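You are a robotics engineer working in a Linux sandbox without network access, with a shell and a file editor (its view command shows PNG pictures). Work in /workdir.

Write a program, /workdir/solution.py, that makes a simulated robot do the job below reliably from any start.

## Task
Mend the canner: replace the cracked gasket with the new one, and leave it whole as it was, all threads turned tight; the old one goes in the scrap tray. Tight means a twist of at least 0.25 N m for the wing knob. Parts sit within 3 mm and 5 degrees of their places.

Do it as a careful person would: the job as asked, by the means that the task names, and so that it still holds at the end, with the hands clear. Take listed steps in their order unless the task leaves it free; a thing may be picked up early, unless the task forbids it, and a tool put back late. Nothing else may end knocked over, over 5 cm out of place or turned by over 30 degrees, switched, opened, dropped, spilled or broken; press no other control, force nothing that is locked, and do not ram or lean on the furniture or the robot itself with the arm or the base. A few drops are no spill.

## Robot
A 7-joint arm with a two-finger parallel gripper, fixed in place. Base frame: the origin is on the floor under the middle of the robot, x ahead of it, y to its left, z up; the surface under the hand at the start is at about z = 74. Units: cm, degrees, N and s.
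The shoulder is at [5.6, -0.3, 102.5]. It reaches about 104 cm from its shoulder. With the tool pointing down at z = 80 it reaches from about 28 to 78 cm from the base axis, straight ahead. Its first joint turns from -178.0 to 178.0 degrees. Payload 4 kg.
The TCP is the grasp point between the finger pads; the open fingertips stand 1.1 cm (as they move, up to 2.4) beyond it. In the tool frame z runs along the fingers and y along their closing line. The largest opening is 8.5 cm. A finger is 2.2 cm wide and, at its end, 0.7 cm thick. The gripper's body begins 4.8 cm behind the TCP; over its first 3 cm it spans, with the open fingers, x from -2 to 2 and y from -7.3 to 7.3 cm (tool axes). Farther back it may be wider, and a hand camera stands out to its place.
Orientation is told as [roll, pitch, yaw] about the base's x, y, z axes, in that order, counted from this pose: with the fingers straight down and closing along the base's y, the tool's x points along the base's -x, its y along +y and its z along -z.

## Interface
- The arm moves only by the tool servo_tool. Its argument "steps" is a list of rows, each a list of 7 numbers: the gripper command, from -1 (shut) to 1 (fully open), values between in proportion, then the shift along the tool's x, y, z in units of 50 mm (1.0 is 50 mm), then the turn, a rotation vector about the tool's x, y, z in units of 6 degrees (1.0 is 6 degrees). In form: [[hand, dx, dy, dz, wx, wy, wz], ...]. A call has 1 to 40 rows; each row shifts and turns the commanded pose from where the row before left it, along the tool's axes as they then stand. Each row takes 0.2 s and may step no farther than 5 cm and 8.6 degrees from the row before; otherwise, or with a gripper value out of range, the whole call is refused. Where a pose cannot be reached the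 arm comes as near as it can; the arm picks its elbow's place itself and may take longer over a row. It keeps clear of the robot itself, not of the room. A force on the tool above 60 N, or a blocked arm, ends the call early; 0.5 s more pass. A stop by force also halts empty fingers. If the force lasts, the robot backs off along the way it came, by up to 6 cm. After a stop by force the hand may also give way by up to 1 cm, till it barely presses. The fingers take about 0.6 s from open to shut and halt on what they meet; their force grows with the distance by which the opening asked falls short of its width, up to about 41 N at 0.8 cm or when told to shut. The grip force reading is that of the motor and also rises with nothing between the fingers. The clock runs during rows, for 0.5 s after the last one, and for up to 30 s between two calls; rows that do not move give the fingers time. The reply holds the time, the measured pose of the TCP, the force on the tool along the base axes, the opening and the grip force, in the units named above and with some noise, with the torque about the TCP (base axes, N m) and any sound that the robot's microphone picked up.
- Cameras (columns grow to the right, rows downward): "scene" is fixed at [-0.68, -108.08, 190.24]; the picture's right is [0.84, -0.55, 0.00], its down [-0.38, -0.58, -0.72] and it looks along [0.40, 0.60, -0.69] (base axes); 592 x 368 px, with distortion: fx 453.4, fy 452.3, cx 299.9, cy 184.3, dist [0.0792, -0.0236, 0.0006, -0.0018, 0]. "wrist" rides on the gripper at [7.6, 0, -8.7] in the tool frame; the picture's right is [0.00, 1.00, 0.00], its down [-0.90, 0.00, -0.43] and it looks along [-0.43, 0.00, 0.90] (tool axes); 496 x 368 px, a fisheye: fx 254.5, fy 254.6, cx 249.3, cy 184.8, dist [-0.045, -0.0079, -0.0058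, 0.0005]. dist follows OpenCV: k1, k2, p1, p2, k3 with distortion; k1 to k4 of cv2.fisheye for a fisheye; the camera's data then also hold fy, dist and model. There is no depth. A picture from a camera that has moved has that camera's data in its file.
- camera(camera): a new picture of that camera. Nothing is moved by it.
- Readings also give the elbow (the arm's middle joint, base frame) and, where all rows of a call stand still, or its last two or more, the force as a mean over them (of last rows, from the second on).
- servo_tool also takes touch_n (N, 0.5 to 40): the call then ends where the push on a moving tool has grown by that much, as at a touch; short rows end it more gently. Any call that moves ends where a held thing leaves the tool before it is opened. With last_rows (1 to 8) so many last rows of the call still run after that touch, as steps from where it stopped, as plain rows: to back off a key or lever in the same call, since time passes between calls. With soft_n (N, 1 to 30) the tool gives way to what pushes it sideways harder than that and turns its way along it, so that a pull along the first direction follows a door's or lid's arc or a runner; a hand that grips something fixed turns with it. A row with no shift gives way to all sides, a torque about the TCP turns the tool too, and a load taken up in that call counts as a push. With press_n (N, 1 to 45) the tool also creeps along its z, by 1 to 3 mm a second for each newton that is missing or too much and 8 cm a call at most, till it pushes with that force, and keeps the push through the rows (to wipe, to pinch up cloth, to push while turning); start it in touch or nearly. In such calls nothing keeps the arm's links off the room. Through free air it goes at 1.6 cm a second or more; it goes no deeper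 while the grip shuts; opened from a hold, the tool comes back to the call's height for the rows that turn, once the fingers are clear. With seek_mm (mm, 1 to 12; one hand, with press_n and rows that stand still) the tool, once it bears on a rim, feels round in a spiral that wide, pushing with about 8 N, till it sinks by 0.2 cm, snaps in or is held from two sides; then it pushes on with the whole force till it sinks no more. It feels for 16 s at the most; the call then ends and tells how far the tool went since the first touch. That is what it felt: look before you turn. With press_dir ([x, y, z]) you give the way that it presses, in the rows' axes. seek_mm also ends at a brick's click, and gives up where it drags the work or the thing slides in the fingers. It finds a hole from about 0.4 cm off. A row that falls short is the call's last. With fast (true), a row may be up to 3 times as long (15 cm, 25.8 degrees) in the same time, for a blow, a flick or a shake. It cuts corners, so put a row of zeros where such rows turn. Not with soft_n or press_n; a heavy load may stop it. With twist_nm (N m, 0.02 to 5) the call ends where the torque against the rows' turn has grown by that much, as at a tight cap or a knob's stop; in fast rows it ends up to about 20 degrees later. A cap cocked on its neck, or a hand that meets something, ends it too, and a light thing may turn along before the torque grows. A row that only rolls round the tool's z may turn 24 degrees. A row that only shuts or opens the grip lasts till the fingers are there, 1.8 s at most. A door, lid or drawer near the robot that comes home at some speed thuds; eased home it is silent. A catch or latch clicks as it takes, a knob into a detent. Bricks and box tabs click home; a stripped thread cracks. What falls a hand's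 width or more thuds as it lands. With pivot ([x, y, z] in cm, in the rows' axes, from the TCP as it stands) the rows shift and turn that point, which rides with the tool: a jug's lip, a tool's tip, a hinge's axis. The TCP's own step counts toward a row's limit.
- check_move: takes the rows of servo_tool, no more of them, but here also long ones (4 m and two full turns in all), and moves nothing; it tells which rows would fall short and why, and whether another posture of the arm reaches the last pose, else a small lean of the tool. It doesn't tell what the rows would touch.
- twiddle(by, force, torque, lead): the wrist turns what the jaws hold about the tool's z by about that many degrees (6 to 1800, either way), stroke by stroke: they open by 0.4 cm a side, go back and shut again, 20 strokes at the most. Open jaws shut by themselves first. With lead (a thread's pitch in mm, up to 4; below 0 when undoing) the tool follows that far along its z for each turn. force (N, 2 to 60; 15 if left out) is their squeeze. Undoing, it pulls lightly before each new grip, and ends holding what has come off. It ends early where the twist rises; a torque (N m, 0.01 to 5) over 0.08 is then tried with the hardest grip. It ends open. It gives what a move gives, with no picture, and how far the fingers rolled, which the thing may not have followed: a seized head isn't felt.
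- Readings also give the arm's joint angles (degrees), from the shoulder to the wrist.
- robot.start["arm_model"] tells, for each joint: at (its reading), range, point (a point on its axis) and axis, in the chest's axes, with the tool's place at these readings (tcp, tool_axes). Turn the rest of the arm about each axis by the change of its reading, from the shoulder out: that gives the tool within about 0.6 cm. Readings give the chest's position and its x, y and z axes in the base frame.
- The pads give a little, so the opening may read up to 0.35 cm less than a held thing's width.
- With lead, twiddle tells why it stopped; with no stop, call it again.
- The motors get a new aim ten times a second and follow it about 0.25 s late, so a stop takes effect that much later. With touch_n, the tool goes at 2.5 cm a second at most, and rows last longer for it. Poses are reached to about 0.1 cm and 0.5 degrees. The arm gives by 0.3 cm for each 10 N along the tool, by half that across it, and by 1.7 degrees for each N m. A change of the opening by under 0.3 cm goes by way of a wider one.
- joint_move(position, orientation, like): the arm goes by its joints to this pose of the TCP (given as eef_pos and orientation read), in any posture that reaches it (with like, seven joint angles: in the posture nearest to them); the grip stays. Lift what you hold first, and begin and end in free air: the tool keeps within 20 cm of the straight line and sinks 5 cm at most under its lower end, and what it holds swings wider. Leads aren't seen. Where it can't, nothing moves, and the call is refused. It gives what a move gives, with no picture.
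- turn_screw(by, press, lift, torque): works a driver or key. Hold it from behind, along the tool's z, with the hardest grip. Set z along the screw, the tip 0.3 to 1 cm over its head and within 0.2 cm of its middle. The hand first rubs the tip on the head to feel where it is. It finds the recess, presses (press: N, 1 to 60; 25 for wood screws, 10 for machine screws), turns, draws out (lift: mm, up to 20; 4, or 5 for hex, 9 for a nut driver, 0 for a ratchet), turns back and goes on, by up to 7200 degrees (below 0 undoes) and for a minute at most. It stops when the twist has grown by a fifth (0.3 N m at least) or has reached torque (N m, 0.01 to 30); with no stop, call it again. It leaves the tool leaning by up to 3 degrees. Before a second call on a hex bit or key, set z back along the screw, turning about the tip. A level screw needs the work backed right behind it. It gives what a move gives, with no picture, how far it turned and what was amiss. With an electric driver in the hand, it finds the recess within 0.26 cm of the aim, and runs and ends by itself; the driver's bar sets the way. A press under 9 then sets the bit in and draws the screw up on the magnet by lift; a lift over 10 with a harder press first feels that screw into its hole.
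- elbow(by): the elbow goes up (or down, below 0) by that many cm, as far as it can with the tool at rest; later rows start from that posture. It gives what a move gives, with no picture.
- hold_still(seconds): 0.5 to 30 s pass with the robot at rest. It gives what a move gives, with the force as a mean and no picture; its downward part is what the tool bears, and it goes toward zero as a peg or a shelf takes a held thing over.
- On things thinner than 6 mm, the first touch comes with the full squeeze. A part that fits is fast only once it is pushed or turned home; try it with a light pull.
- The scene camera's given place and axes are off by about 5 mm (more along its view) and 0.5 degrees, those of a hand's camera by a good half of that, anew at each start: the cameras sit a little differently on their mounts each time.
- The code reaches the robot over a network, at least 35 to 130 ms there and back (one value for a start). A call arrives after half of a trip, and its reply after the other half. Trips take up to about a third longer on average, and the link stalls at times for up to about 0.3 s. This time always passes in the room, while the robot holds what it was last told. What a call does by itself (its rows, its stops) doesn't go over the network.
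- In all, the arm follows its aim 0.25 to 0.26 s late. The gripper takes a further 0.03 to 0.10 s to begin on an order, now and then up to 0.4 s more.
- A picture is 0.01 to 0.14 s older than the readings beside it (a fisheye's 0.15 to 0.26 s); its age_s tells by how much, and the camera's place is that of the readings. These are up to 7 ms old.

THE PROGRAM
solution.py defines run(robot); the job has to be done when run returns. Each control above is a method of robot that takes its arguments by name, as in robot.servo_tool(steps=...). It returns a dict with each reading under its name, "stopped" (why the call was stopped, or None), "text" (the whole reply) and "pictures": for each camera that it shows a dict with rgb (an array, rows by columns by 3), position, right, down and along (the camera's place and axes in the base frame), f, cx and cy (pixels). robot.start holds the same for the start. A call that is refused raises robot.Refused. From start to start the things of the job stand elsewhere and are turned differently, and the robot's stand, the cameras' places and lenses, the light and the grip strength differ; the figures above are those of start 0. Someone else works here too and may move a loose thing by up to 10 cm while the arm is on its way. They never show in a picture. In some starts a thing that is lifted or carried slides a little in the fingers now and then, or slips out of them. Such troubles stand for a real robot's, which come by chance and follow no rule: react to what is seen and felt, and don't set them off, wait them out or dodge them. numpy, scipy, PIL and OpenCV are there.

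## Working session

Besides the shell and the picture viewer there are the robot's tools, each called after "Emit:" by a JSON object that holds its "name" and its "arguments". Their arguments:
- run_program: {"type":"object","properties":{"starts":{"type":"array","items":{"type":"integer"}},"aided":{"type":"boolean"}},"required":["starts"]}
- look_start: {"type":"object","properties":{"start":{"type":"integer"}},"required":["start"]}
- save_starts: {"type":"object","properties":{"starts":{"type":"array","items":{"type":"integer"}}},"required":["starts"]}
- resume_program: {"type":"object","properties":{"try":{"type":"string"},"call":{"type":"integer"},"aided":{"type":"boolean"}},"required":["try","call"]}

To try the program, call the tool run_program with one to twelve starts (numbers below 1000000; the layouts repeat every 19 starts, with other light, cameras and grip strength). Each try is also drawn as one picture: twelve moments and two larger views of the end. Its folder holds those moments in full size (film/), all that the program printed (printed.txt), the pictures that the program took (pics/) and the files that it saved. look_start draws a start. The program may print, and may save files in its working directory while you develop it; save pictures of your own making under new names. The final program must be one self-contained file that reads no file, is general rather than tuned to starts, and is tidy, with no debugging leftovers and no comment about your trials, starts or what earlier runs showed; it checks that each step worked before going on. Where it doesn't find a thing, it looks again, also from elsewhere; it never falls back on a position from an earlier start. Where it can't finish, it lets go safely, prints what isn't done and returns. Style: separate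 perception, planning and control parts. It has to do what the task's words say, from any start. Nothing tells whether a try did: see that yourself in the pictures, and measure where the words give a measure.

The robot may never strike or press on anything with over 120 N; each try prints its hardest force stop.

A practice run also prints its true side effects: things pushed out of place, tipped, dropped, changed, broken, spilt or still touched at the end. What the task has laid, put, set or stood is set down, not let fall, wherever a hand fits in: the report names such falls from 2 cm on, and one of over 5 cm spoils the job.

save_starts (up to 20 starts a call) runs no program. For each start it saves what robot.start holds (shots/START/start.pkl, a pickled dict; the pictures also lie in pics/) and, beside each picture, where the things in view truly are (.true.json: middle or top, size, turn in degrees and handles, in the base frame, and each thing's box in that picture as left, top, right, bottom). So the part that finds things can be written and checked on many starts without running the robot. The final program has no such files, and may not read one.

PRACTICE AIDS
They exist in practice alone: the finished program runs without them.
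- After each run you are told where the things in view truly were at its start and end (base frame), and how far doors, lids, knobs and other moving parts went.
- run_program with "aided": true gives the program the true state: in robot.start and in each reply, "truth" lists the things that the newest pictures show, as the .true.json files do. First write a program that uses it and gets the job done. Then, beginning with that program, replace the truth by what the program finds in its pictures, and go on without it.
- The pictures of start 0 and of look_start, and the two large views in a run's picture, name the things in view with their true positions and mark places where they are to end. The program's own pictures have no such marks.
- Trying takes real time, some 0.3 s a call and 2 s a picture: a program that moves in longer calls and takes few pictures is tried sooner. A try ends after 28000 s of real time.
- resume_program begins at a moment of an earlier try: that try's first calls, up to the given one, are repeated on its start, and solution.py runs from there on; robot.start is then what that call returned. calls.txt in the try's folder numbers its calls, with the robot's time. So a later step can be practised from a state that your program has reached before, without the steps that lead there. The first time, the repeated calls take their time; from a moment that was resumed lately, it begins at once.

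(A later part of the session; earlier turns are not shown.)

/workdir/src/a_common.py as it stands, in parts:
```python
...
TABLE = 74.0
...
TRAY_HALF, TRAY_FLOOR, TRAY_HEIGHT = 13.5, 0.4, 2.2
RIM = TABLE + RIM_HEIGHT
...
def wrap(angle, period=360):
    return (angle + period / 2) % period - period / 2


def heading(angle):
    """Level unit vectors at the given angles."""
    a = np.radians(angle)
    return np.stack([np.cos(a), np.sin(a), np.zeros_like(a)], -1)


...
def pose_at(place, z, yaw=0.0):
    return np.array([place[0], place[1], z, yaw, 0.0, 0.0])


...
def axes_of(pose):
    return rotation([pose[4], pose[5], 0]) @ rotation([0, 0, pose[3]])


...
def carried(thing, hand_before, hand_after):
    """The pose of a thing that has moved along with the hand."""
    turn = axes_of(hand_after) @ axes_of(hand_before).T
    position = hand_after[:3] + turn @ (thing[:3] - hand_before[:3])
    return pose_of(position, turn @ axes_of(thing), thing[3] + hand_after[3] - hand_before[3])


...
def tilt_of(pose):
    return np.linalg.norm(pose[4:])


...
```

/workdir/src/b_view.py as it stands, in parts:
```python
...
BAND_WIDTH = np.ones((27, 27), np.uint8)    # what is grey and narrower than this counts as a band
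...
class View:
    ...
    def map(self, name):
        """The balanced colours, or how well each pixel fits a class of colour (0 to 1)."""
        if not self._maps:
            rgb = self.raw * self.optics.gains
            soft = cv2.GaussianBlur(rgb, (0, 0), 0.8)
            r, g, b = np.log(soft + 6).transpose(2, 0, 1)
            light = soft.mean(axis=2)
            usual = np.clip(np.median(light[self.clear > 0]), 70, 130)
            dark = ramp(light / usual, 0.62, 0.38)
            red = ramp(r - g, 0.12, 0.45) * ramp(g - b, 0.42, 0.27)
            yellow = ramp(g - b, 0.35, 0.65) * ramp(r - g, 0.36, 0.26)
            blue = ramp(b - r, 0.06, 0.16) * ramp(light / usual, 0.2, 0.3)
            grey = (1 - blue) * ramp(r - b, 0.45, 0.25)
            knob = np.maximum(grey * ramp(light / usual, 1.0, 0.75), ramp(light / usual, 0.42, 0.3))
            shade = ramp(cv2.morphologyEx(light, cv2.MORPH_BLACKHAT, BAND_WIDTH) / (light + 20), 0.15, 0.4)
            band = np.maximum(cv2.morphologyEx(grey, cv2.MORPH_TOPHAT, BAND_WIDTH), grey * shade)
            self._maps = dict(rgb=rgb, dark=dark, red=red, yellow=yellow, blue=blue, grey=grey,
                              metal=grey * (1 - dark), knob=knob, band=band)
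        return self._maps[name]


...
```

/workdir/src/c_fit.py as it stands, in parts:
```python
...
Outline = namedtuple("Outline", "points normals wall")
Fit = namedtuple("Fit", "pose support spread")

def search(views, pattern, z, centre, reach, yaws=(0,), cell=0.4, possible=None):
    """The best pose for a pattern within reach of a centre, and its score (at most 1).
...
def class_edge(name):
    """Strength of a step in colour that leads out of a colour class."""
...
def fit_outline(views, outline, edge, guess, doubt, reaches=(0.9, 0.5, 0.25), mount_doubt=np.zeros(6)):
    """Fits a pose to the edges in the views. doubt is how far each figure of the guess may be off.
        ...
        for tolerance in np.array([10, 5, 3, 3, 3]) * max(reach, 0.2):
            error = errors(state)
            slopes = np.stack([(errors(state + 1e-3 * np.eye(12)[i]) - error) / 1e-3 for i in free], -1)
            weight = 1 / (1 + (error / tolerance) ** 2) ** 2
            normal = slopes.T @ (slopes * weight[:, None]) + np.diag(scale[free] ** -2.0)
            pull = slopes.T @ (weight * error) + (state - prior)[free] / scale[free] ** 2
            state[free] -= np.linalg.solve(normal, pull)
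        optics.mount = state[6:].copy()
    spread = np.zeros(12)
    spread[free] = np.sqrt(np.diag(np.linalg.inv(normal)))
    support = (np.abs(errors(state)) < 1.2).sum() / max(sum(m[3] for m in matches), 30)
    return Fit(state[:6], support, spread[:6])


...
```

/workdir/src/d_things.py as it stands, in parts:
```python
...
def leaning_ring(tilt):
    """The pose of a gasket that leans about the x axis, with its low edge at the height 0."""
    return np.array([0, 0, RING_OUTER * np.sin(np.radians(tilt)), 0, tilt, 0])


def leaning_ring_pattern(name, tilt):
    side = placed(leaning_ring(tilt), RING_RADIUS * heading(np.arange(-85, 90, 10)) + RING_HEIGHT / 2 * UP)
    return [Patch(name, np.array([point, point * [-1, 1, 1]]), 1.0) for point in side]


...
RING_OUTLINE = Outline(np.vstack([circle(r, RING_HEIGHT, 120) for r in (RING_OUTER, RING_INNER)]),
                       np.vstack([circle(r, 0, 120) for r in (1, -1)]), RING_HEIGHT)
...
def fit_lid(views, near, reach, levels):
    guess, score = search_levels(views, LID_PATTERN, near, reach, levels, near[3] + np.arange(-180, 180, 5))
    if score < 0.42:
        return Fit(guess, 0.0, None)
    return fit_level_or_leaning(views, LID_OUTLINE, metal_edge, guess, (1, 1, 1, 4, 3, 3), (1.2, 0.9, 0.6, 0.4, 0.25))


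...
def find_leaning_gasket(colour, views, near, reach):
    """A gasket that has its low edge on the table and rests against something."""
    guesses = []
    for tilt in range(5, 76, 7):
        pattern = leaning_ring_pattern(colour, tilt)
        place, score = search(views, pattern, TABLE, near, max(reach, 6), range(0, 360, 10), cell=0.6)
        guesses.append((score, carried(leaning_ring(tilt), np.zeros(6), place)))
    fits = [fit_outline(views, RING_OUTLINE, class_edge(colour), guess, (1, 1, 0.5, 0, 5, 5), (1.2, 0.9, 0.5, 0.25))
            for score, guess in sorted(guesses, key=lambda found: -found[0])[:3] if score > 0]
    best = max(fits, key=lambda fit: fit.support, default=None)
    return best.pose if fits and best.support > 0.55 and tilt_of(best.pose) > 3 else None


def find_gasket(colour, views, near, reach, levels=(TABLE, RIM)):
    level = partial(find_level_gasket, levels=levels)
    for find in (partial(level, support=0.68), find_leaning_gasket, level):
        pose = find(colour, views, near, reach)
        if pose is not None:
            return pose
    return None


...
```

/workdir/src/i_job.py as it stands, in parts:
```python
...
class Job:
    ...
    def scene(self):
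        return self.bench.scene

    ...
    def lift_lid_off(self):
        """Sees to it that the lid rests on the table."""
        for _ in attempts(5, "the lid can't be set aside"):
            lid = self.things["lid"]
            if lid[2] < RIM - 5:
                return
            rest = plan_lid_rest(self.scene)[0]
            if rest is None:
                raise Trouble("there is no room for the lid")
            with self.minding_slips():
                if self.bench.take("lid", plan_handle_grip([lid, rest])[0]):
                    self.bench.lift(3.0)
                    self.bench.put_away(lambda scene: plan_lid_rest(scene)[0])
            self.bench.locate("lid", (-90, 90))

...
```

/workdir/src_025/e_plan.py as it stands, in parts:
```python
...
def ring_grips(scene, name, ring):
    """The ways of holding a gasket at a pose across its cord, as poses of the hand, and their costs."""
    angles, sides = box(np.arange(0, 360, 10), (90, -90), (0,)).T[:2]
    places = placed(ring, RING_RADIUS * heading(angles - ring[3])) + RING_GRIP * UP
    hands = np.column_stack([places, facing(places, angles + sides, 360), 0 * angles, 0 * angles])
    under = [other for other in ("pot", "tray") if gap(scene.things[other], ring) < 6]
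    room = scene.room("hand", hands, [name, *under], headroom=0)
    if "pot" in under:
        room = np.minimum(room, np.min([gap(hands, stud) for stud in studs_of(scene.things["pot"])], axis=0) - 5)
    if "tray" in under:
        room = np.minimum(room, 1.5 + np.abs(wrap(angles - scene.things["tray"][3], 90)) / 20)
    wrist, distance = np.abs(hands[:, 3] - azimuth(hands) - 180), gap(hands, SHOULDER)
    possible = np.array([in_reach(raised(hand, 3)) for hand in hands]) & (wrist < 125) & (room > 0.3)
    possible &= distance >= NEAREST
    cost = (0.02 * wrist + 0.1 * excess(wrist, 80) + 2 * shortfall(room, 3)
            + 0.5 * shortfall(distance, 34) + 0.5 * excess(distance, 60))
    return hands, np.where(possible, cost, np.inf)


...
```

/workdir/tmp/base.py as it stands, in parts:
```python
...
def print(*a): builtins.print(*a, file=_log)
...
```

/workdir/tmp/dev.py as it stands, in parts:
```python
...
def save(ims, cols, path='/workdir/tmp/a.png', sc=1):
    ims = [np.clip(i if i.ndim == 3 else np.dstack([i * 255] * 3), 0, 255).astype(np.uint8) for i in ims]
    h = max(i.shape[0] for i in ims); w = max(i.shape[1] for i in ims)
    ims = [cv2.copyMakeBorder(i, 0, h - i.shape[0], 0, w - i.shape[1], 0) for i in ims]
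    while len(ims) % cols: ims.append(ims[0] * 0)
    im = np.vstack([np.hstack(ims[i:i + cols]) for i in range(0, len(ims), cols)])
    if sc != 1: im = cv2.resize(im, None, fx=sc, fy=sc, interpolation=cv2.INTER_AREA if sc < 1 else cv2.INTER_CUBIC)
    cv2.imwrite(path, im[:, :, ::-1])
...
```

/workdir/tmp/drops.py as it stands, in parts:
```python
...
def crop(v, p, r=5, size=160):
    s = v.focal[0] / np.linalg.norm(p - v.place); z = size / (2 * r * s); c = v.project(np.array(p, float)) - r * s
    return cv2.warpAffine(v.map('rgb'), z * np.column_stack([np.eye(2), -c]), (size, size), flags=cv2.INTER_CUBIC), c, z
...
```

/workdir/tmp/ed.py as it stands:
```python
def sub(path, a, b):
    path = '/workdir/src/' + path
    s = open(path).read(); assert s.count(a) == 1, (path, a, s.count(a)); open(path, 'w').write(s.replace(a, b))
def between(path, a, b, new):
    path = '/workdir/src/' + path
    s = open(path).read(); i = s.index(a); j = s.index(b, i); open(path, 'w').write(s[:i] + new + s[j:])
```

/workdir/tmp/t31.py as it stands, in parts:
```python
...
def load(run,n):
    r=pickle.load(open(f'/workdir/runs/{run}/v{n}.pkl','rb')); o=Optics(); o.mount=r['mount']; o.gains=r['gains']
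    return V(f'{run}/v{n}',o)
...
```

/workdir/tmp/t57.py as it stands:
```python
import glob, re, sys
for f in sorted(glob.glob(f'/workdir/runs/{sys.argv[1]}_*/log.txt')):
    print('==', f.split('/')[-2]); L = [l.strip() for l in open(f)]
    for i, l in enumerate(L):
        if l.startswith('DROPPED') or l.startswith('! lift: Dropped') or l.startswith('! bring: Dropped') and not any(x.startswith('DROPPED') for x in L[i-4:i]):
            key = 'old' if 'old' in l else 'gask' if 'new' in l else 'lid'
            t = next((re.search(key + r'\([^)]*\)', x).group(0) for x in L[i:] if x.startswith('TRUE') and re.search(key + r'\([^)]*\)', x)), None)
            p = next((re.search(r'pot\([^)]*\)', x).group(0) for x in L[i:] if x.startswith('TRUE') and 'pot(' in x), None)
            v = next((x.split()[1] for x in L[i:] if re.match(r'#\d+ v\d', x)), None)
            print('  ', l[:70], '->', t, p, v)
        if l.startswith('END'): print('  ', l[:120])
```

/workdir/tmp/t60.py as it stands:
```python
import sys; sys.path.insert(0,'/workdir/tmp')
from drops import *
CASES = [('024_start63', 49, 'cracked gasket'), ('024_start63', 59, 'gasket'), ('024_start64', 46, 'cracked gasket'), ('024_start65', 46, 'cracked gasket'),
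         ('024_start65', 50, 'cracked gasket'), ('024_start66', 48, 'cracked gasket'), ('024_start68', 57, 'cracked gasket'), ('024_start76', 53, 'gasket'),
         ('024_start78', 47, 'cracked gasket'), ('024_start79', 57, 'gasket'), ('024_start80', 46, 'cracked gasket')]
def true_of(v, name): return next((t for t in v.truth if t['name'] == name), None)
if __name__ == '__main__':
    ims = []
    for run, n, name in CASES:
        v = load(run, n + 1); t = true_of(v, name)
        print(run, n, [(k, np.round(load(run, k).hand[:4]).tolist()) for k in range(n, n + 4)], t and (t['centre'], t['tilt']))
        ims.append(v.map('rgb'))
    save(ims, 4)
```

```bash
cd /workdir && python3 tmp/t57.py 027 && python3 - <<'E'
from PIL import Image
ims = [Image.open(f'runs/027_start{s}/film.png').crop((0, 600, 1280, 1000)) for s in (63, 66, 68, 76, 78)]
out = Image.new('RGB', (1280, 2000))
for i, im in enumerate(ims): out.paste(im, (0, 400 * i))
out.resize((1024, 1600)).save('tmp/a.png')
E
```

```text
== 027_start62
   DROPPED old gasket [ 42.66 -54.1   81.28 -67.42   0.15  -0.28] -> old(42.5,-53.5,74.4,-69) pot(55.9,-5.0,74.0,-87) v47
   DROPPED new gasket [34.45 12.09 86.28 -0.1   0.25  0.19] -> gask(34.1,12.8,74.0,-89) pot(55.9,-5.0,74.0,-87) v55
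   DROPPED new gasket [ 55.58  -4.78  94.47 -19.9    0.1   -0.02] -> gask(55.9,-4.5,87.4,-108,T1) pot(55.9,-5.0,74.0,-87) v58
   DROPPED lid [ 56.46   2.17  96.01 -87.83  -0.     0.  ] -> lid(57.1,2.2,88.1,-87,T6) pot(55.9,-5.0,74.0,-87) v72
   DROPPED lid [ 56.2   21.92  94.81 -87.33   0.34   1.06] -> lid(56.5,22.1,74.0,-88) pot(55.9,-5.0,74.0,-87) v76
   END left [] t 1060.2 calls 448 pics 83
== 027_start63
   DROPPED old gasket [  41.66  -34.55   94.47 -192.48    0.07   -0.27] -> old(42.0,-33.6,74.4,170) pot(44.0,39.0,74.0,-102) v51
   DROPPED new gasket [40.87 12.86 95.29  1.1  -0.1  -0.02] -> gask(41.4,11.1,74.0,-177) pot(44.0,39.0,74.0,-102) v59
   DROPPED new gasket [41.38 11.03 95.33 -0.   -0.1   0.  ] -> gask(41.5,9.2,74.0,-177) pot(44.0,39.0,74.0,-102) v62
   DROPPED lid [  60.86   16.33   96.18 -102.26    0.      0.  ] -> lid(61.0,16.3,74.0,-101) pot(44.0,39.0,74.0,-102) v71
   DROPPED lid [  53.46   26.56   96.   -101.51    0.02    0.1 ] -> lid(55.9,24.1,68.0,-109,T48) pot(44.0,39.0,74.0,-102) v78
   END left ['put the lid back on'] t 1174.1 calls 518 pics 122
== 027_start64
   DROPPED old gasket [ 49.19 -48.24  81.55 -67.89   0.     0.  ] -> old(49.3,-47.9,74.4,-70) pot(60.0,0.9,74.0,-38) v47
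   DROPPED new gasket [39.12 18.56 89.09  0.    0.29  0.11] -> gask(38.6,19.0,74.0,139) pot(60.0,0.9,74.0,-38) v55
   DROPPED new gasket [ 59.89   0.83  94.64 -30.2    0.38   0.17] -> gask(59.6,1.5,87.4,107,T1) pot(60.0,0.9,74.0,-38) v58
   DROPPED lid [ 60.03   0.73  96.11 -37.41  -0.04   0.28] -> lid(60.0,1.0,88.7,-38) pot(60.0,1.0,74.0,-38) v66
   DROPPED lid [ 55.56  -4.16  95.65 -30.04  -0.1   -0.17] -> lid(55.6,-4.1,90.6,-30) pot(60.0,1.0,74.0,-38) v68
   END left [] t 1163.8 calls 497 pics 93
== 027_start65
   DROPPED old gasket [  43.84  -27.17   94.78 -163.09    0.01    0.2 ] -> old(43.3,-23.3,74.0,-173) pot(58.2,-3.0,74.0,-130) v47
   DROPPED old gasket [ 38.33 -51.39  79.51 -10.1   -0.12  -0.19] -> old(38.1,-51.6,74.4,177) pot(58.2,-3.0,74.0,-130) v49
   DROPPED new gasket [47.4   4.41 95.37 -0.1   0.15 -0.26] -> gask(48.5,5.6,71.3,170,T52) pot(58.2,-3.0,74.0,-130) v57
   DROPPED new gasket [ 51.79   2.8  104.13 238.54 -22.37 -30.08] -> gask(49.4,5.1,70.2,-169,T54) pot(58.2,-3.0,74.0,-130) v64
   DROPPED lid [  59.02   16.61   96.1  -129.57    0.14    0.01] -> lid(54.7,23.8,74.0,-143) pot(58.2,-3.1,74.0,-130) v77
   DROPPED lid [  57.4     0.98   96.16 -131.57   -0.14   -0.01] -> lid(57.6,0.6,87.6,-131,T6) pot(58.2,-3.1,74.0,-130) v86
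   END left [] t 1133.2 calls 475 pics 96
== 027_start66
   DROPPED lid [ 53.26  17.16  95.89 -70.68  -0.09  -0.03] -> lid(50.3,16.2,75.2,-78) pot(56.1,-8.9,74.0,-71) v43
   DROPPED old gasket [ 49.01 -46.73  95.04 -90.99   0.     0.  ] -> old(48.1,-47.1,74.4,-92) pot(56.1,-8.9,74.0,-71) v49
   ! lift: Dropped -> lid(50.3,16.2,75.2,-78) pot(56.1,-8.9,74.0,-71) v51
   ! bring: Dropped -> lid(41.8,8.4,74.0,-72,T3) pot(56.1,-8.9,74.0,-71) v62
   END left ['lay the new gasket on the pot', 'put the lid back on'] t 829.8 calls 342 pics 65
== 027_start67
   DROPPED old gasket [ 53.43 -12.3   94.88 -79.42   0.14  -0.04] -> old(53.2,-12.4,87.2,-82,T2) pot(53.9,-11.0,74.0,-80) v50
   DROPPED old gasket [ 41.38 -39.46  94.97 -80.25  -0.31  -0.06] -> old(40.4,-40.2,74.4,-78) pot(53.9,-11.0,74.0,-80) v52
   DROPPED new gasket [ 54.11 -10.78  94.88 -50.1   -0.1   -0.2 ] -> gask(53.9,-10.6,87.4,146,T1) pot(53.9,-11.0,74.0,-80) v60
   DROPPED lid [ 65.6   15.81  96.09 -79.56  -0.13   0.18] -> lid(65.6,15.6,74.0,-80) pot(53.9,-11.0,74.0,-80) v68
   DROPPED lid [ 65.51  15.72  80.16 -79.77  -0.02   0.1 ] -> lid(65.7,15.7,74.0,-80) pot(53.9,-11.0,74.0,-80) v78
   END left [] t 1082.8 calls 466 pics 88
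== 027_start68
   DROPPED old gasket [ 52.59 -17.42  94.81 -90.05   0.04  -0.09] -> old(52.3,-34.5,74.1,82,T173) pot(54.2,-10.8,74.0,-92) v50
   END left ['put the old gasket in the scrap tray', 'lay the new gasket on the pot', 'put the lid back on'] t 986.9 calls 
== 027_start76
   DROPPED lid [ 50.98  24.06  95.64 -66.    -0.04   0.09] -> lid(74.1,12.7,67.4,165,T150) pot(40.2,31.0,74.0,-66) v46
   END left ['set the lid aside', 'put the old gasket in the scrap tray', 'lay the new gasket on the pot', 'put the lid bac
== 027_start77
   DROPPED lid [ 65.42   8.2   95.73 -85.27  -0.01   0.1 ] -> lid(65.3,8.3,74.0,-85) pot(48.1,28.9,74.0,-85) v48
   DROPPED old gasket [ 46.81  11.75  94.86 -89.24   0.02   0.1 ] -> old(44.3,14.0,71.4,-74,T47) pot(48.1,28.9,74.0,-85) v54
   DROPPED old gasket [ 42.28 -54.63 106.31 282.98 -11.34 -10.91] -> old(42.7,-54.7,74.4,-151) pot(48.1,28.9,74.0,-85) v60
   DROPPED new gasket [41.25  1.37 83.87  0.    0.21 -0.07] -> gask(41.3,0.8,74.0,-109) pot(48.1,28.9,74.0,-85) v68
   DROPPED new gasket [41.35  0.64 83.82 -0.   -0.13  0.06] -> gask(41.4,0.0,74.0,-108) pot(48.1,28.9,74.0,-85) v71
   DROPPED lid [ 65.44   8.27  94.54 -85.85   0.     0.  ] -> lid(66.0,8.3,74.0,-86) pot(48.1,28.9,74.0,-85) v80
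   DROPPED lid [ 48.16  28.7   96.17 -85.57   0.21  -0.08] -> lid(48.0,28.9,88.7,-85) pot(48.1,28.9,74.0,-85) v87
   END left [] t 1298.1 calls 497 pics 97
== 027_start78
   DROPPED old gasket [  39.37  -43.15   87.5  -164.49    0.31    0.26] -> old(38.5,-43.7,74.4,-164) pot(50.0,29.1,74.0,-95) v51
   DROPPED new gasket [40.77  2.3  83.88 -0.   -0.2  -0.  ] -> gask(40.5,1.9,74.0,-172) pot(50.0,29.1,74.0,-95) v59
   DROPPED new gasket [48.63 25.42 95.49 25.8   0.66 -0.13] -> gask(48.6,25.2,87.9,-145) pot(50.0,29.1,74.0,-95) v62
   DROPPED lid [ 61.87   8.54  95.96 -94.35  -0.     0.  ] -> lid(63.0,6.6,70.1,-99,T32) pot(50.0,29.1,74.0,-95) v70
   END left ['put the lid back on'] t 1143.4 calls 478 pics 105
== 027_start79
   DROPPED old gasket [ 39.56 -51.88  93.91 -87.9   -0.4   -0.36] -> old(38.8,-52.2,74.4,-89) pot(59.9,-1.1,74.0,-38) v50
   DROPPED new gasket [ 59.54  -1.    95.12 -29.5    0.07  -0.39] -> gask(59.2,-0.8,87.4,-130,T1) pot(59.9,-1.1,74.0,-38) v62
   DROPPED lid [ 37.03 -15.87  87.27  -7.98   0.     0.  ] -> lid(37.2,-15.9,74.0,-8) pot(59.9,-1.1,74.0,-38) v73
   DROPPED lid [ 59.8   -1.23  96.07 -38.09   0.17   0.38] -> lid(59.9,-1.0,88.7,-38) pot(59.9,-1.1,74.0,-38) v83
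   END left [] t 1119.8 calls 474 pics 93
== 027_start80
   DROPPED lid [ 57.85  10.9   93.77 -30.59   0.     0.  ] -> lid(57.9,11.1,88.7,-31) pot(58.0,11.0,74.0,-31) v40
   DROPPED old gasket [ 57.34   9.25  94.97 -32.61  -0.03   0.09] -> old(57.3,9.7,87.4,-34,T2) pot(58.0,10.9,74.0,-31) v49
   DROPPED old gasket [ 41.66 -37.45  94.9  -79.6    0.08  -0.27] -> old(41.7,-37.0,74.4,-79) pot(58.0,10.9,74.0,-31) v51
   DROPPED new gasket [ 57.72  10.9   94.46 -29.9   -0.06  -0.5 ] -> gask(57.7,11.4,87.4,67,T1) pot(58.0,10.9,74.0,-31) v59
   DROPPED lid [38.04 -8.09 96.03 -0.43  0.    0.  ] -> lid(38.2,-8.1,74.0,-1) pot(58.0,10.9,74.0,-31) v67
   DROPPED lid [38.11 -8.12 88.84 -0.15  0.1  -0.  ] -> lid(38.3,-8.1,74.0,0) pot(58.0,10.9,74.0,-31) v74
   END left [] t 1014.3 calls 430 pics 81
```

View /workdir/tmp/a.png

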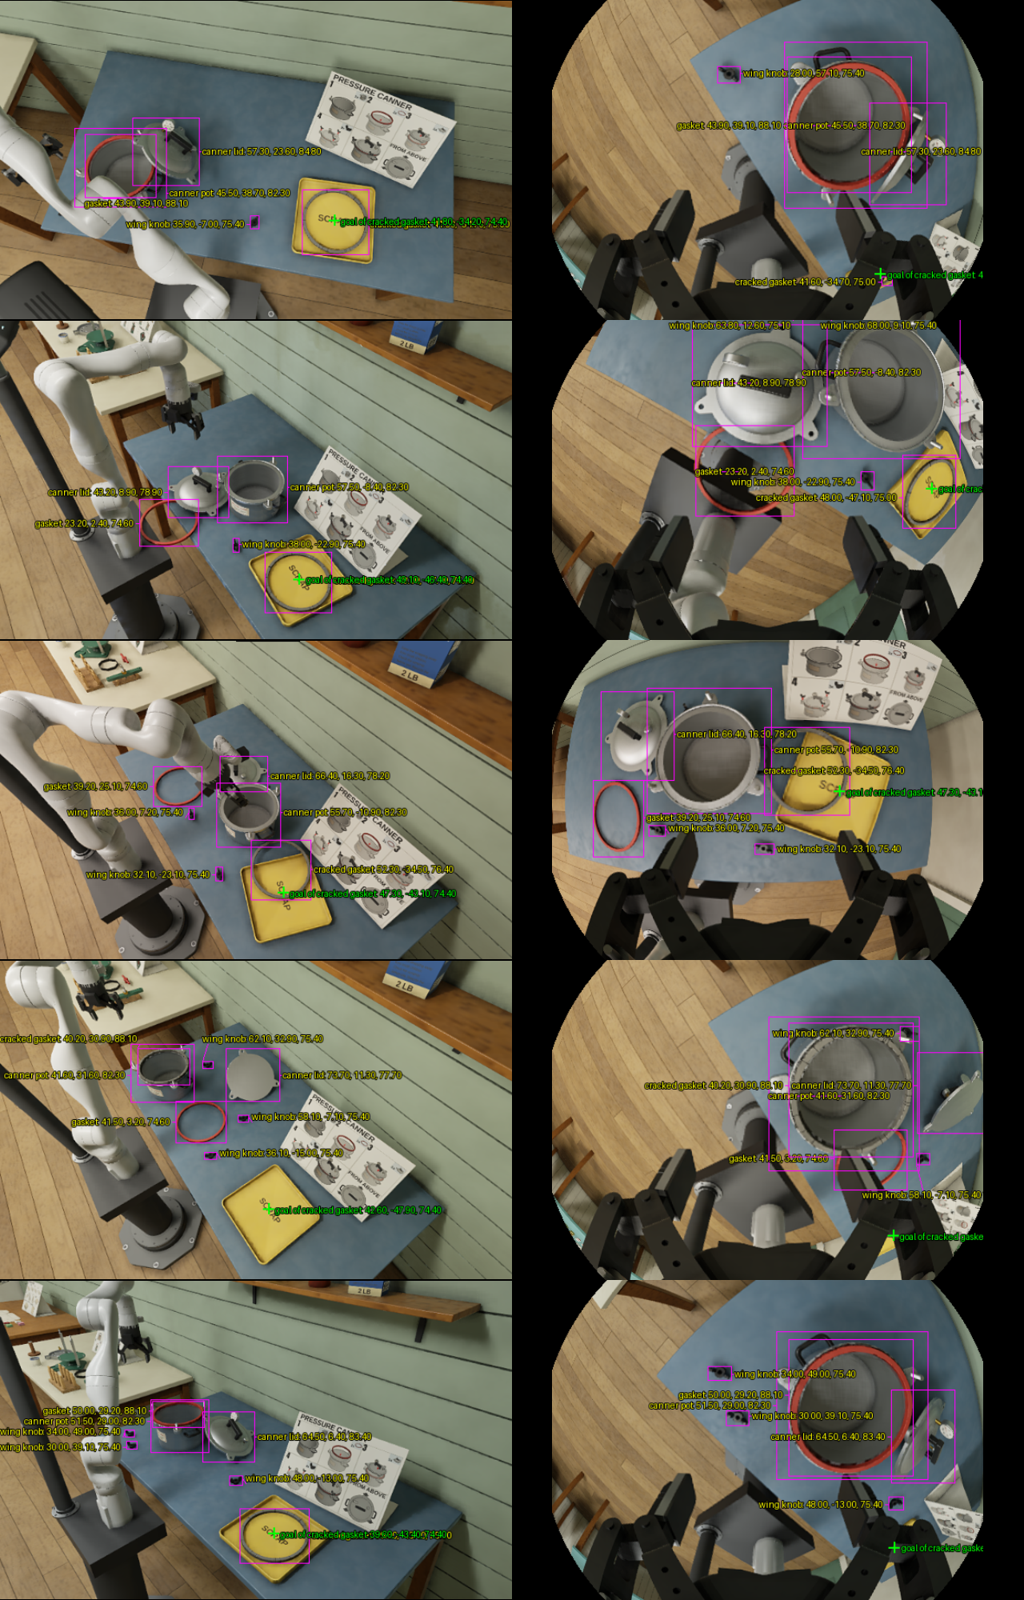

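```bash
cd /workdir && sed -n '/^ *DROPPED/,$p' runs/027_start68/log.txt | grep -v "#[0-9]* se\|#[0-9]* jo\|TRUE" | sed 's/^ *//' | grep -v "= search" | cut -c1-200 | head -40; cat > tmp/t65.py <<'E'
from t60 import *
run = '027_start68'; near = pose_at((52.6, -17.4), TABLE)
for ns, reach in (([51], 2), ([51], 14), ([52, 53, 54, 55], 75)):
    vs = [load(run, n) for n in ns]; nr = near if reach < 20 else pose_at((55, 0), TABLE)
    for tilt in (5, 12, 19, 40, 61, 75):
        print(ns, tilt, search(vs, leaning_ring_pattern('band', tilt), TABLE, nr, max(reach, 6), range(0, 360, 10), cell=0.6))
save([load(run, n).map(k) * (1 if k == 'rgb' else 1) for n in (51, 52, 53) for k in ('rgb', 'band')], 4)
E
cd tmp; python3 t65.py
```

```text
DROPPED old gasket [ 52.59 -17.42  94.81 -90.05   0.04  -0.09]
! bring: Dropped 
! put: Dropped 
> lose_load
> let_go 4.50
< move_gasket False
> locate tray
#299 v50  
= fit_outline [v50] Outline [47.82,-43.06,74.,66.,0.,0.] [1 1 0 4 0 0] -> Fit([47.43,-43.04,74.,69.02,0.,0.] sup=0.79) 
< locate [47.43,-43.04,74.,69.02,0.,0.]
> locate old gasket
#301 v51  
= fit_outline [v51] Outline [48.45,-20.38,84.48,260.,-11.81,-66.97] [1 1 0.50 0 5 5] -> Fit([48.42,-20.58,84.46,260.,-12.76,-66.93] sup=0.10) 
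= fit_outline [v51] Outline [46.45,-22.98,84.91,0.,75.,0.] [1 1 0.50 0 5 5] -> Fit([45.57,-22.97,85.,0.,75.43,0.97] sup=0.27) 
= fit_outline [v51] Outline [55.45,-26.58,84.48,340.,63.9,-23.26] [1 1 0.50 0 5 5] -> Fit([56.26,-26.82,84.54,340.,63.3,-24.19] sup=0.34) 
= fit_outline [v51] Outline [55.45,-30.78,78.95,100.,-4.51,25.61] [1 1 0.50 0 5 5] -> Fit([55.31,-30.98,78.73,100.,-1.86,21.7] sup=0.41) 
#304 v52  
#306 v53  
#308 v54  
#310 v55  
= fit_outline [v52 v53 v54 v55] Outline [28.,29.4,84.48,270.,-0.,-68.] [1 1 0.50 0 5 5] -> Fit([27.79,29.49,84.52,270.,-4.38,-68.28] sup=0.35) 
= fit_outline [v52 v53 v54 v55] Outline [27.4,32.4,83.88,270.,-0.,-61.] [1 1 0.50 0 5 5] -> Fit([27.48,32.29,83.79,270.,0.5,-63.35] sup=0.53) 
= fit_outline [v52 v53 v54 v55] Outline [67.6,-55.2,84.91,100.,-13.02,73.86] [1 1 0.50 0 5 5] -> Fit([67.81,-55.91,85.19,100.,-13.7,73.64] sup=0.25) 
> views_round_canner
#314 v56  
#316 v57  
#318 v58  
< views_round_canner [v56 v57 v58]
= fit_outline [v56 v57 v58] Outline [31.,-30.6,82.26,270.,-0.,-47.] [1 1 0.50 0 5 5] -> Fit([31.18,-30.72,82.04,270.,-0.23,-46.49] sup=0.40) 
= fit_outline [v56 v57 v58] Outline [42.4,49.2,80.15,180.,-33.,0.] [1 1 0.50 0 5 5] -> Fit([41.68,49.53,80.09,180.,-33.1,0.97] sup=0.17) 
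= fit_outline [v56 v57 v58] Outline [77.2,-49.2,84.91,280.,13.02,-73.86] [1 1 0.50 0 5 5] -> Fit([77.29,-49.94,85.1,280.,12.19,-74.93] sup=0.32) 
#320 v59  
= fit_outline [v59] Outline [48.45,-17.98,82.26,330.,40.7,-23.5] [1 1 0.50 0 5 5] -> Fit([48.78,-17.08,81.75,330.,35.18,-18.84] sup=0.25) 
= fit_outline [v59] Outline [47.25,-17.38,83.88,250.,-20.86,-57.32] [1 1 0.50 0 5 5] -> Fit([47.5,-16.72,83.79,250.,-21.35,-57.72] sup=0.28) 
= fit_outline [v59] Outline [47.85,-16.78,81.26,330.,34.64,-20.] [1 1 0.50 0 5 5] -> Fit([47.95,-17.98,81.18,330.,41.13,-18.76] sup=0.25) 
= fit_outline [v59] Outline [63.25,-24.78,84.91,350.,73.86,-13.02] [1 1 0.50 0 5 5] -> Fit([63.25,-24.78,84.91,350.,74.21,-12.35] sup=0.05) 
= fit_outline [v59] Outline [56.65,-26.58,84.48,340.,63.9,-23.26] [1 1 0.50 0 5 5] -> Fit([56.35,-26.54,84.33,340.,64.44,-23.19] sup=0.05) 
= fit_outline [v59] Outline [42.85,-15.78,83.14,300.,27.,-46.77] [1 1 0.50 0 5 5] -> Fit([42.63,-15.59,83.17,300.,27.66,-46.9] sup=0.25) 
#323 v60  
#325 v61  
[51] 5 (array([ 55. , -12.6,  74. , 310. ,   0. ,   0. ]), np.float32(-0.17760152))
[51] 12 (array([ 55. , -13.8,  74. , 320. ,   0. ,   0. ]), np.float32(-0.18938531))
[51] 19 (array([ 54.4, -14.4,  74. , 290. ,   0. ,   0. ]), np.float32(-0.13554096))
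[51] 40 (array([ 49.6, -14.4,  74. , 240. ,   0. ,   0. ]), np.float32(-0.12183375))
[51] 61 (array([ 48.4, -19.2,  74. , 260. ,   0. ,   0. ]), np.float32(-0.10075314))
[51] 75 (array([ 48.4, -21.6,  74. , 350. ,   0. ,   0. ]), np.float32(-0.035031717))
[51] 5 (array([ 54.8, -12.8,  74. , 330. ,   0. ,   0. ]), np.float32(-0.19677038))
[51] 12 (array([ 56.6, -11.6,  74. , 150. ,   0. ,   0. ]), np.float32(-0.07930721))
[51] 19 (array([ 53. , -30.8,  74. , 200. ,   0. ,   0. ]), np.float32(0.034287214))
[51] 40 (array([ 43.4, -12.8,  74. , 290. ,   0. ,   0. ]), np.float32(0.015751923))
[51] 61 (array([ 45.8, -15.2,  74. , 230. ,   0. ,   0. ]), np.float32(-0.034846243))
[51] 75 (array([ 46.4, -23. ,  74. ,   0. ,   0. ,   0. ]), np.float32(0.20523995))
[52, 53, 54, 55] 5 (array([  8.8, -48.6,  74. , 220. ,   0. ,   0. ]), np.float32(0.10549804))
[52, 53, 54, 55] 12 (array([ 52. , -34.2,  74. , 330. ,   0. ,   0. ]), np.float32(0.1596359))
[52, 53, 54, 55] 19 (array([ 15.4,  42.6,  74. , 320. ,   0. ,   0. ]), np.float32(0.1335239))
[52, 53, 54, 55] 40 (array([109.6, -51. ,  74. ,  50. ,   0. ,   0. ]), np.float32(0.27464452))
[52, 53, 54, 55] 61 (array([ 27.4,  32.4,  74. , 270. ,   0. ,   0. ]), np.float32(0.41270113))
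[52, 53, 54, 55] 75 (array([ 67.6, -55.2,  74. , 100. ,   0. ,   0. ]), np.float32(0.35739702))
```

```bash
cd /workdir && python3 tmp/ev.py 027 | grep -v Dropped | cut -c1-170
```

```text
== 027_start62
    put the old ga 291 < look_at_load 0.56
    lay the new ga 348 < look_at_load 0.37
    put the lid ba 404 TILT lid(57.1,2.2,88.1,-87,T6)
    put the lid ba 418 #418 se4 t=999.3 heard=thud j=[0,43,-51,62,31,88,49] NEW {'heard'}
== 027_start63
    put the old ga 308 < look_at_load 0.62
    lay the new ga 332 #332 se4 t=809.7 heard=thud j=[7,12,5,105,-2,62,10] NEW {'heard'}
    lay the new ga 348 #348 se4 t=842.8 heard=thud j=[-32,14,-39,107,9,62,-10]
    put the lid ba 388 #388 se4 t=926.2 heard=thud, thud j=[30,40,32,56,-20,90,73]
    put the lid ba 389 #389 se7 t=928.1 heard=thud j=[29,40,33,46,-21,98,72]
    put the lid ba 391 TILT knob(93.0,67.6,-0.8,53,T121)
== 027_start64
    set the lid as 255 < look_at_load 0.80
    put the old ga 299 < set_down -0.48
    put the lid ba 403 < look_at_load 0.64
== 027_start65
    put the old ga 276 TILT knob(37.4,-16.4,73.2,-19,T90)
    lay the new ga 330 TILT gask(48.5,5.6,71.3,170,T52)
    lay the new ga 354 TILT gask(49.4,5.1,70.2,-169,T54)
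    lay the new ga 381 < set_down 0.68
== 027_start66
    set the lid as 258 #258 se4 t=659.3 heard=thud j=[54,38,67,75,-34,88,-63] NEW {'heard'}
    set the lid as 261 TILT knob(63.8,12.6,73.2,81,T90)
    put the old ga 279 #279 se4 t=703.4 heard=thud j=[-35,50,57,56,-40,91,9]
    put the old ga 298 < close_in False
    put the old ga 298 < take False
    put the old ga 305 < close_in False
    put the old ga 305 < take False
== 027_start67
    put the old ga 297 #297 se4 t=737.6 heard=thud j=[-47,32,22,78,-12,73,9] NEW {'heard'}
    put the lid ba 374 #374 se4 t=891.5 heard=thud j=[30,50,52,41,-38,100,-78]
    put the lid ba 466 END left [] t 1082.8 calls 466 pics 88
== 027_start68
    set the lid as 270 < look_at_load 0.53
    put the old ga 299 TILT old(52.3,-34.5,74.1,82,T173)
    put the old ga 374 ! locate: Trouble the old gasket can't be found
    put the old ga 374 ! scrap_old_gasket: Trouble the old gasket can't be found
    put the old ga 375 END left ['put the old gasket in the scrap tray', 'lay the new gasket on the pot', 'put the lid back on'] t 986.9 calls 375 pics 81
== 027_start76
    set the lid as 277 TILT lid(74.1,12.7,67.4,165,T150)
    set the lid as 380 ! locate: Trouble the lid can't be found
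    set the lid as 380 ! lift_lid_off: Trouble the lid can't be found
    set the lid as 380 ! set_lid_aside: Trouble the lid can't be found
    set the lid as 381 END left ['set the lid aside', 'put the old gasket in the scrap tray', 'lay the new gasket on the pot', 'put the lid back on'] t 920.4 calls 381 pi
== 027_start77
    set the lid as 279 #279 se4 t=803.3 heard=thud j=[3,43,-13,46,9,91,82] NEW {'heard'}
    put the old ga 303 TILT old(44.3,14.0,71.4,-74,T47)
    put the old ga 324 #324 se4 t=922.5 heard=thud j=[-27,53,56,30,-24,112,51]
== 027_start78
    put the lid ba 389 #389 se4 t=947.1 heard=thud j=[26,39,38,58,-23,89,92] NEW {'heard'}
    put the lid ba 392 TILT lid(63.0,6.6,70.1,-99,T32)
    put the lid ba 477 ! locate: Trouble the lid can't be found
    put the lid ba 477 ! fit_lid: Trouble the lid can't be found
    put the lid ba 478 END left ['put the lid back on'] t 1143.4 calls 478 pics 105
== 027_start79
    put the old ga 297 < close_in False
    put the old ga 297 < take False
    put the old ga 304 < close_in False
    put the old ga 304 < take False
    put the old ga 316 < look_at_load 0.48
    put the lid ba 390 #390 se4 t=932.5 heard=thud j=[-27,13,0,113,0,54,19] NEW {'heard'}
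== 027_start80
    take the knobs 105 < look_at_load 0.36
    put the old ga 300 #300 se4 t=754.0 heard=thud j=[-58,34,-40,81,22,73,-12] NEW {'heard'}
    put the old ga 314 < look_at_load 0.36
    put the lid ba 376 #376 se4 t=903.0 heard=thud j=[46,7,68,106,-7,71,24]
```

```bash
cd /workdir && PYTHONPATH=tmp python3 - <<'E'
from ed import *
sub('b_view.py', '''            band = np.maximum(cv2.morphologyEx(grey, cv2.MORPH_TOPHAT, BAND_WIDTH), grey * shade)
''', '''            band = np.maximum(cv2.morphologyEx(grey, cv2.MORPH_TOPHAT, BAND_WIDTH), grey * shade)
            band = cv2.morphologyEx(band, cv2.MORPH_OPEN, np.ones((3, 3), np.uint8))
''')
between('d_things.py', '    guesses = []\n    for tilt in range(5, 76, 7):', 'def find_gasket', '''    best = Fit(None, 0.58)
    for tilt in range(5, 76, 7):
        pattern = leaning_ring_pattern(colour, tilt)
        place, score = search(views, pattern, TABLE, near, np.clip(reach, 6, 60), range(0, 360, 10), cell=0.6)
        if score > 0:
            guess = carried(leaning_ring(tilt), np.zeros(6), place)
            fit = fit_outline(views, RING_OUTLINE, class_edge(colour), guess, (1, 1, 0.5, 0, 5, 5), (1.2, 0.9, 0.5, 0.25))
            if fit.support > best.support and tilt_of(fit.pose) > 3:
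                best = fit
    return best.pose


''')
sub('d_things.py', 'Fit(guess, 0.0, None)', 'Fit(guess, 0.0)')
sub('c_fit.py', '"pose support spread"', '"pose support"')
sub('c_fit.py', '''    spread = np.zeros(12)
    spread[free] = np.sqrt(np.diag(np.linalg.inv(normal)))
''', '')
sub('c_fit.py', 'Fit(state[:6], support, spread[:6])', 'Fit(state[:6], support)')
sub('e_plan.py', '''        room = np.minimum(room, 1.5 + np.abs(wrap(angles - scene.things["tray"][3], 90)) / 20)
''', '''        tray, outer_finger = scene.things["tray"], places + 2.2 * heading(angles)
        room = np.minimum(room, TRAY_HALF - np.abs((outer_finger - tray[:3]) @ axes_of(tray)).max(axis=1))
''')
sub('i_job.py', '''        """Sees to it that the lid rests on the table."""''', '''        """Sees to it that the lid rests on the table, and on nothing else."""''')
sub('i_job.py', '''            if lid[2] < RIM - 5:
                return
''', '''            if lid[2] < RIM - 5 and self.scene.room("lid", lid, ("lid",)) > -0.5:
                return
''')
E
cd tmp; cat > t66.py <<'E'
from t60 import *
fo = G['fit_outline']; sup = []
G['fit_outline'] = lambda *a, **k: (lambda r: (sup.append(round(float(r.support), 2)), r)[1])(fo(*a, **k))
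def show(run, ns, near, reach, colour='band'):
    sup.clear(); t0 = time.time(); p = find_gasket(colour, [load(run, n) for n in ns], near, reach)
    print(run, ns, p, sup, f'{time.time() - t0:.1f}s')
for ns in ([52, 53, 54, 55], [56, 57, 58], [60, 61, 62, 63]): show('027_start68', ns, pose_at((55, 0), TABLE), 75)
show('024_start64', [48, 49, 50, 51], pose_at((55, 0), TABLE), 75)
show('024_start66', [50, 51, 52, 53], pose_at((55, 0), TABLE), 75)
show('024_start80', [48, 49, 50, 51], pose_at((55, 0), TABLE), 75)
E
timeout 250 python3 t66.py; timeout 100 python3 t63.py | cut -c1-150; timeout 200 python3 t62.py | cut -c1-190
```

```text
027_start68 [52, 53, 54, 55] None [0.2, 0.29, 0.33, 0.32, 0.31, 0.35, 0.58, 0.37, 0.54, 0.35, 0.24] 9.7s
027_start68 [56, 57, 58] [ 52.29 -34.51  75.68 330.     6.79  -2.74] [0.69, 0.34, 0.29, 0.55, 0.16, 0.13, 0.1, 0.13, 0.3, 0.29, 0.32] 7.9s
027_start68 [60, 61, 62, 63] [ 24.7   15.13  83.82 260.    -6.   -64.09] [0.2, 0.2, 0.2, 0.24, 0.24, 0.17, 0.27, 0.12, 0.62, 0.4, 0.17] 9.8s
024_start64 [48, 49, 50, 51] [ 53.45 -25.39  78.22  90.    -5.88  22.26] [0.52, 0.67, 0.67, 0.67, 0.33, 0.0, 0.0, 0.0, 0.1, 0.0, 0.33] 9.6s
024_start66 [50, 51, 52, 53] None [0.19, 0.2, 0.2, 0.18, 0.31, 0.25, 0.21, 0.27, 0.1, 0.13, 0.13] 9.8s
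024_start80 [48, 49, 50, 51] [ 49.32 -13.56  77.66  60.     6.66  19.31] [0.78, 0.8, 0.8, 0.79, 0.8, 0.31, 0.25, 0.36, 0.54, 0.3, 0.3] 8.3s
024_start63 [43.2, -2.6, 75.7] 6 near [43.27 -2.48 75.1   0.    4.67 -2.9 ] far [43.28 -2.48 75.08 70.    4.63 -2.73]
     take [ 41.24   7.9   78.55 190.     4.67  -2.9 ] put [ 48.72 -26.35  77.1  140.    -0.     0.  ] wrist -8 True 0.1s
024_start63 [42.4, 29.5, 84.2] 63 near [ 42.52  30.06  83.78 350.    61.92 -11.62] far [ 42.52  30.05  83.77 350.    61.89 -11.62]
     take [ 52.71  25.62  84.23 252.64  33.59  -1.27] put [ 48.85  29.08  89.92 200.   -10.26  28.19] wrist -14 True 0.1s
024_start64 [53.7, -25.3, 78.9] 23 near [ 53.51 -25.37  78.41 110.    -5.33  23.39] far [ 53.5  -25.39  78.38 100.    -5.12  23.28]
     take [ 48.36 -33.24  84.38 140.    -5.33  23.39] put [ 40.13 -42.99  77.1   60.    -0.     0.  ] wrist -69 True 0.1s
024_start65 [38.8, -43.0, 76.3] 7 near [ 38.68 -42.93  75.7  330.     7.98  -0.62] far [ 38.71 -42.91  75.65  60.     7.57   0.25]
     take [ 45.59 -35.12  79.6  140.     7.98  -0.62] put [ 45.59 -43.39  77.1  140.    -0.    -0.  ] wrist 7 True 0.1s
024_start65 [39.0, -49.5, 75.9] 5 near [ 38.87 -49.41  75.32 340.     5.67  -1.41] far [ 38.9  -49.4   75.3   60.     5.49  -0.77]
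     take [ 45.74 -41.45  79.   140.     5.67  -1.41] put [ 45.59 -43.39  77.1  140.     0.    -0.  ] wrist 7 True 0.1s
024_start66 [54.0, -18.9, 84.0] 60 near [ 54.14 -18.43  83.6  350.    58.62 -12.18] far [ 54.14 -18.43  83.59 350.    58.56 -12.14]
     take [ 43.18 -17.92  85.44  79.54  29.07  -6.96] put [ 39.55 -51.08  76.82 120.   -25.98 -15.  ] wrist -3 True 0.1s
024_start68 [49.6, -29.1, 82.1] 41 near [ 49.74 -28.7   81.58 350.    38.77  -9.9 ] far [ 49.74 -28.7   81.59 350.    38.79  -9.9 ]
     take [ 38.64 -29.3   82.22  88.7   23.69  -9.97] put [ 37.74 -47.8   77.03 120.   -12.99  -7.5 ] wrist -4 True 0.1s
024_start76 [40.5, 16.2, 82.6] 47 near None far [40.51 16.85 82.17  0.   47.23  0.02]
     take [ 30.06  17.05  85.95 262.09  17.56   5.08] put [ 39.42  42.03  89.92 190.    -5.21  29.54] wrist -41 True 0.1s
024_start78 [49.7, 27.3, 88.4] 2 near [50.02 29.06 87.5  25.34  0.    0.  ] far [50.02 29.06 87.5  25.34  0.    0.  ]
024_start79 [49.9, 4.7, 83.5] 55 near [ 50.2    4.5   83.1  230.   -28.5  -47.93] far [ 50.31   4.37  83.25 240.   -27.09 -47.69]
     take [ 54.45  14.55  85.22 149.82 -13.49 -21.95] put [ 55.43   8.75  89.92 210.   -15.    25.98] wrist 20 True 0.1s
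024_start80 [49.7, -13.8, 78.3] 20 near [ 49.66 -13.43  78.06 110.     2.76  23.38] far [ 49.57 -13.48  77.93 100.     3.85  22.21]
     take [ 44.28 -21.89  82.9  140.     2.76  23.38] put [ 33.17 -45.82  77.1  130.    -0.     0.  ] wrist 9 True 0.1s
None {'name': 'canner lid', 'centre': [57.0, -13.3, 94.6], 'size': [26.2, 26.7, 8.5], 'yaw': -85.0, 'tilt': 11, 'foot_top_z': [87.1, 102.1]}
025_start100 | 88:[ 0. -0.  0.  0.  0.] [0.33, 0.41, 0.26, 0.25, 0.31, 0.2, 0.13, 0.93] | held [ 0. -0.  0.  0.  0.] 0.88 0.88 | 74:[-0.  0.  0.  0.  0.] [0.78]
025_start101 | 88:[-0.  0.  0.  0.  0.] [0.24, 0.39, 0.4, 0.36, 0.26, 0.28, 0.14, 0.27, 0.27, 0.94] | held [0. 0. 0. 0. 0.] 0.68 0.71 | 74:[-0.  0.  0.  0.  0.] [0.81]
025_start102 | 88:[0. 0. 0. 0. 0.] [0.4, 0.42, 0.39, 0.36, 0.18, 0.23, 0.17, 0.15, 0.86] | held [-0. -0.  0.  0.  0.] 0.71 0.71 | 74:[0. 0. 0. 0. 0.] [0.88]
025_start103 | 88:[-0. -0.  0.  0.  0.] [0.35, 0.4, 0.38, 0.34, 0.28, 0.22, 0.28, 0.27, 0.12, 0.35, 0.93] | held [-0. -0.  0.  0.  0.] 0.69 0.69 | 74:[-0. -0.  0.  0.  0.] [0.75]
025_start104 | 88:[ 0. -0.  0.  0.  0.] [0.39, 0.38, 0.3, 0.33, 0.21, 0.16, 0.19, 0.84] | held [-0.  0.  0.  0.  0.] 0.91 0.91 | 74:[0. 0. 0. 0. 0.] [0.8]
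025_start105 | 88:[-0. -0.  0.  0.  0.] [0.32, 0.39, 0.38, 0.21, 0.34, 0.35, 0.15, 0.74] | held [-0.  0.  0.  0.  0.] 0.62 0.66 | 74:[-0. -0.  0.  0.  0.] [0.88]
025_start106 | 88:[0. 0. 0. 0. 0.] [0.32, 0.34, 0.19, 0.09, 0.07, 0.95] | held [0. 0. 0. 0. 0.] 0.69 0.70 | 74:[-0.  0.  0.  0.  0.] [0.95]
025_start107 | 88:[-0. -0.  0.  0.  0.] [0.35, 0.35, 0.37, 0.2, 0.11, 0.21, 0.2, 0.84] | held [-0. -0.  0.  0.  0.] 0.58 0.58 | 74:[-0. -0.  0.  0.  0.] [0.97]
025_start108 | 88:[ 0. -0.  0.  0.  0.] [0.34, 0.4, 0.32, 0.4, 0.36, 0.12, 0.15, 0.2, 0.91] | held [-0. -0.  0.  0.  0.] 0.91 0.91 | 74:[-0.  0.  0.  0.  0.] [0.84]
025_start109 | 88:[ 0. -0.  0.  0.  0.] [0.36, 0.39, 0.39, 0.28, 0.17, 0.13, 0.05, 0.19, 0.79] | held [-0.01 -0.    0.    0.    0.  ] 0.70 0.71 | 74:[ 0. -0.  0.  0.  0.] [0.77]
025_start110 | 88:[ 0.01 -0.    0.    0.    0.  ] [0.31, 0.4, 0.28, 0.24, 0.26, 0.16, 0.2, 0.81] | held [0. 0. 0. 0. 0.] 0.53 0.56 | 74:[-0.  0.  0.  0.  0.] [0.82]
025_start111 | 88:[-0.  0.  0.  0.  0.] [0.32, 0.37, 0.35, 0.31, 0.37, 0.1, 0.11, 0.18, 0.9] | held [-0. -0.  0.  0.  0.] 0.69 0.66 | 74:[ 0. -0.  0.  0.  0.] [0.79]
023_start57 | 88:[ 0. -0.  0.  0.  0.] [0.38, 0.3, 0.4, 0.18, 0.18, 0.23, 0.14, 0.92] | held [-0. -0.  0.  0.  0.] 0.64 0.65 | 74:[ 0. -0.  0.  0.  0.] [0.82]
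023_start58 | 88:[-0. -0.  0.  0.  0.] [0.34, 0.32, 0.22, 0.27, 0.18, 0.12, 0.86] | held [0. 0. 0. 0. 0.] 0.60 0.62 | 74:[-0. -0.  0.  0.  0.] [0.96]
023_start59 | 88:[-0. -0.  0.  0.  0.] [0.38, 0.36, 0.35, 0.4, 0.33, 0.23, 0.3, 0.21, 0.14, 0.83] | held [0. 0. 0. 0. 0.] 0.78 0.77 | 74:[ 0. -0.  0.  0.  0.] [0.85]
023_start60 | 88:[ 0. -0.  0.  0.  0.] [0.36, 0.4, 0.29, 0.22, 0.15, 0.1, 0.2, 0.92] | held [ 0. -0.  0.  0.  0.] 0.84 0.83 | 74:[-0.  0.  0.  0.  0.] [0.8]
023_start61 | 88:[-0. -0.  0.  0.  0.] [0.36, 0.4, 0.25, 0.23, 0.14, 0.14, 0.1, 0.12, 0.86] | held [-0.   -0.02 -0.1  -0.52 -0.39] 0.79 0.79 | 74:[-0.  0.  0.  0.  0.] [0.79]
023_start69 | 88:[-0.  0.  0.  0.  0.] [0.55, 0.56, 0.4, 0.44, 0.3, 0.22, 0.1, 0.18, 0.28, 0.16, 0.82] | held [-0. -0.  0.  0.  0.] 0.62 0.62 | 74:[0. 0. 0. 0. 0.] [0.81]
```

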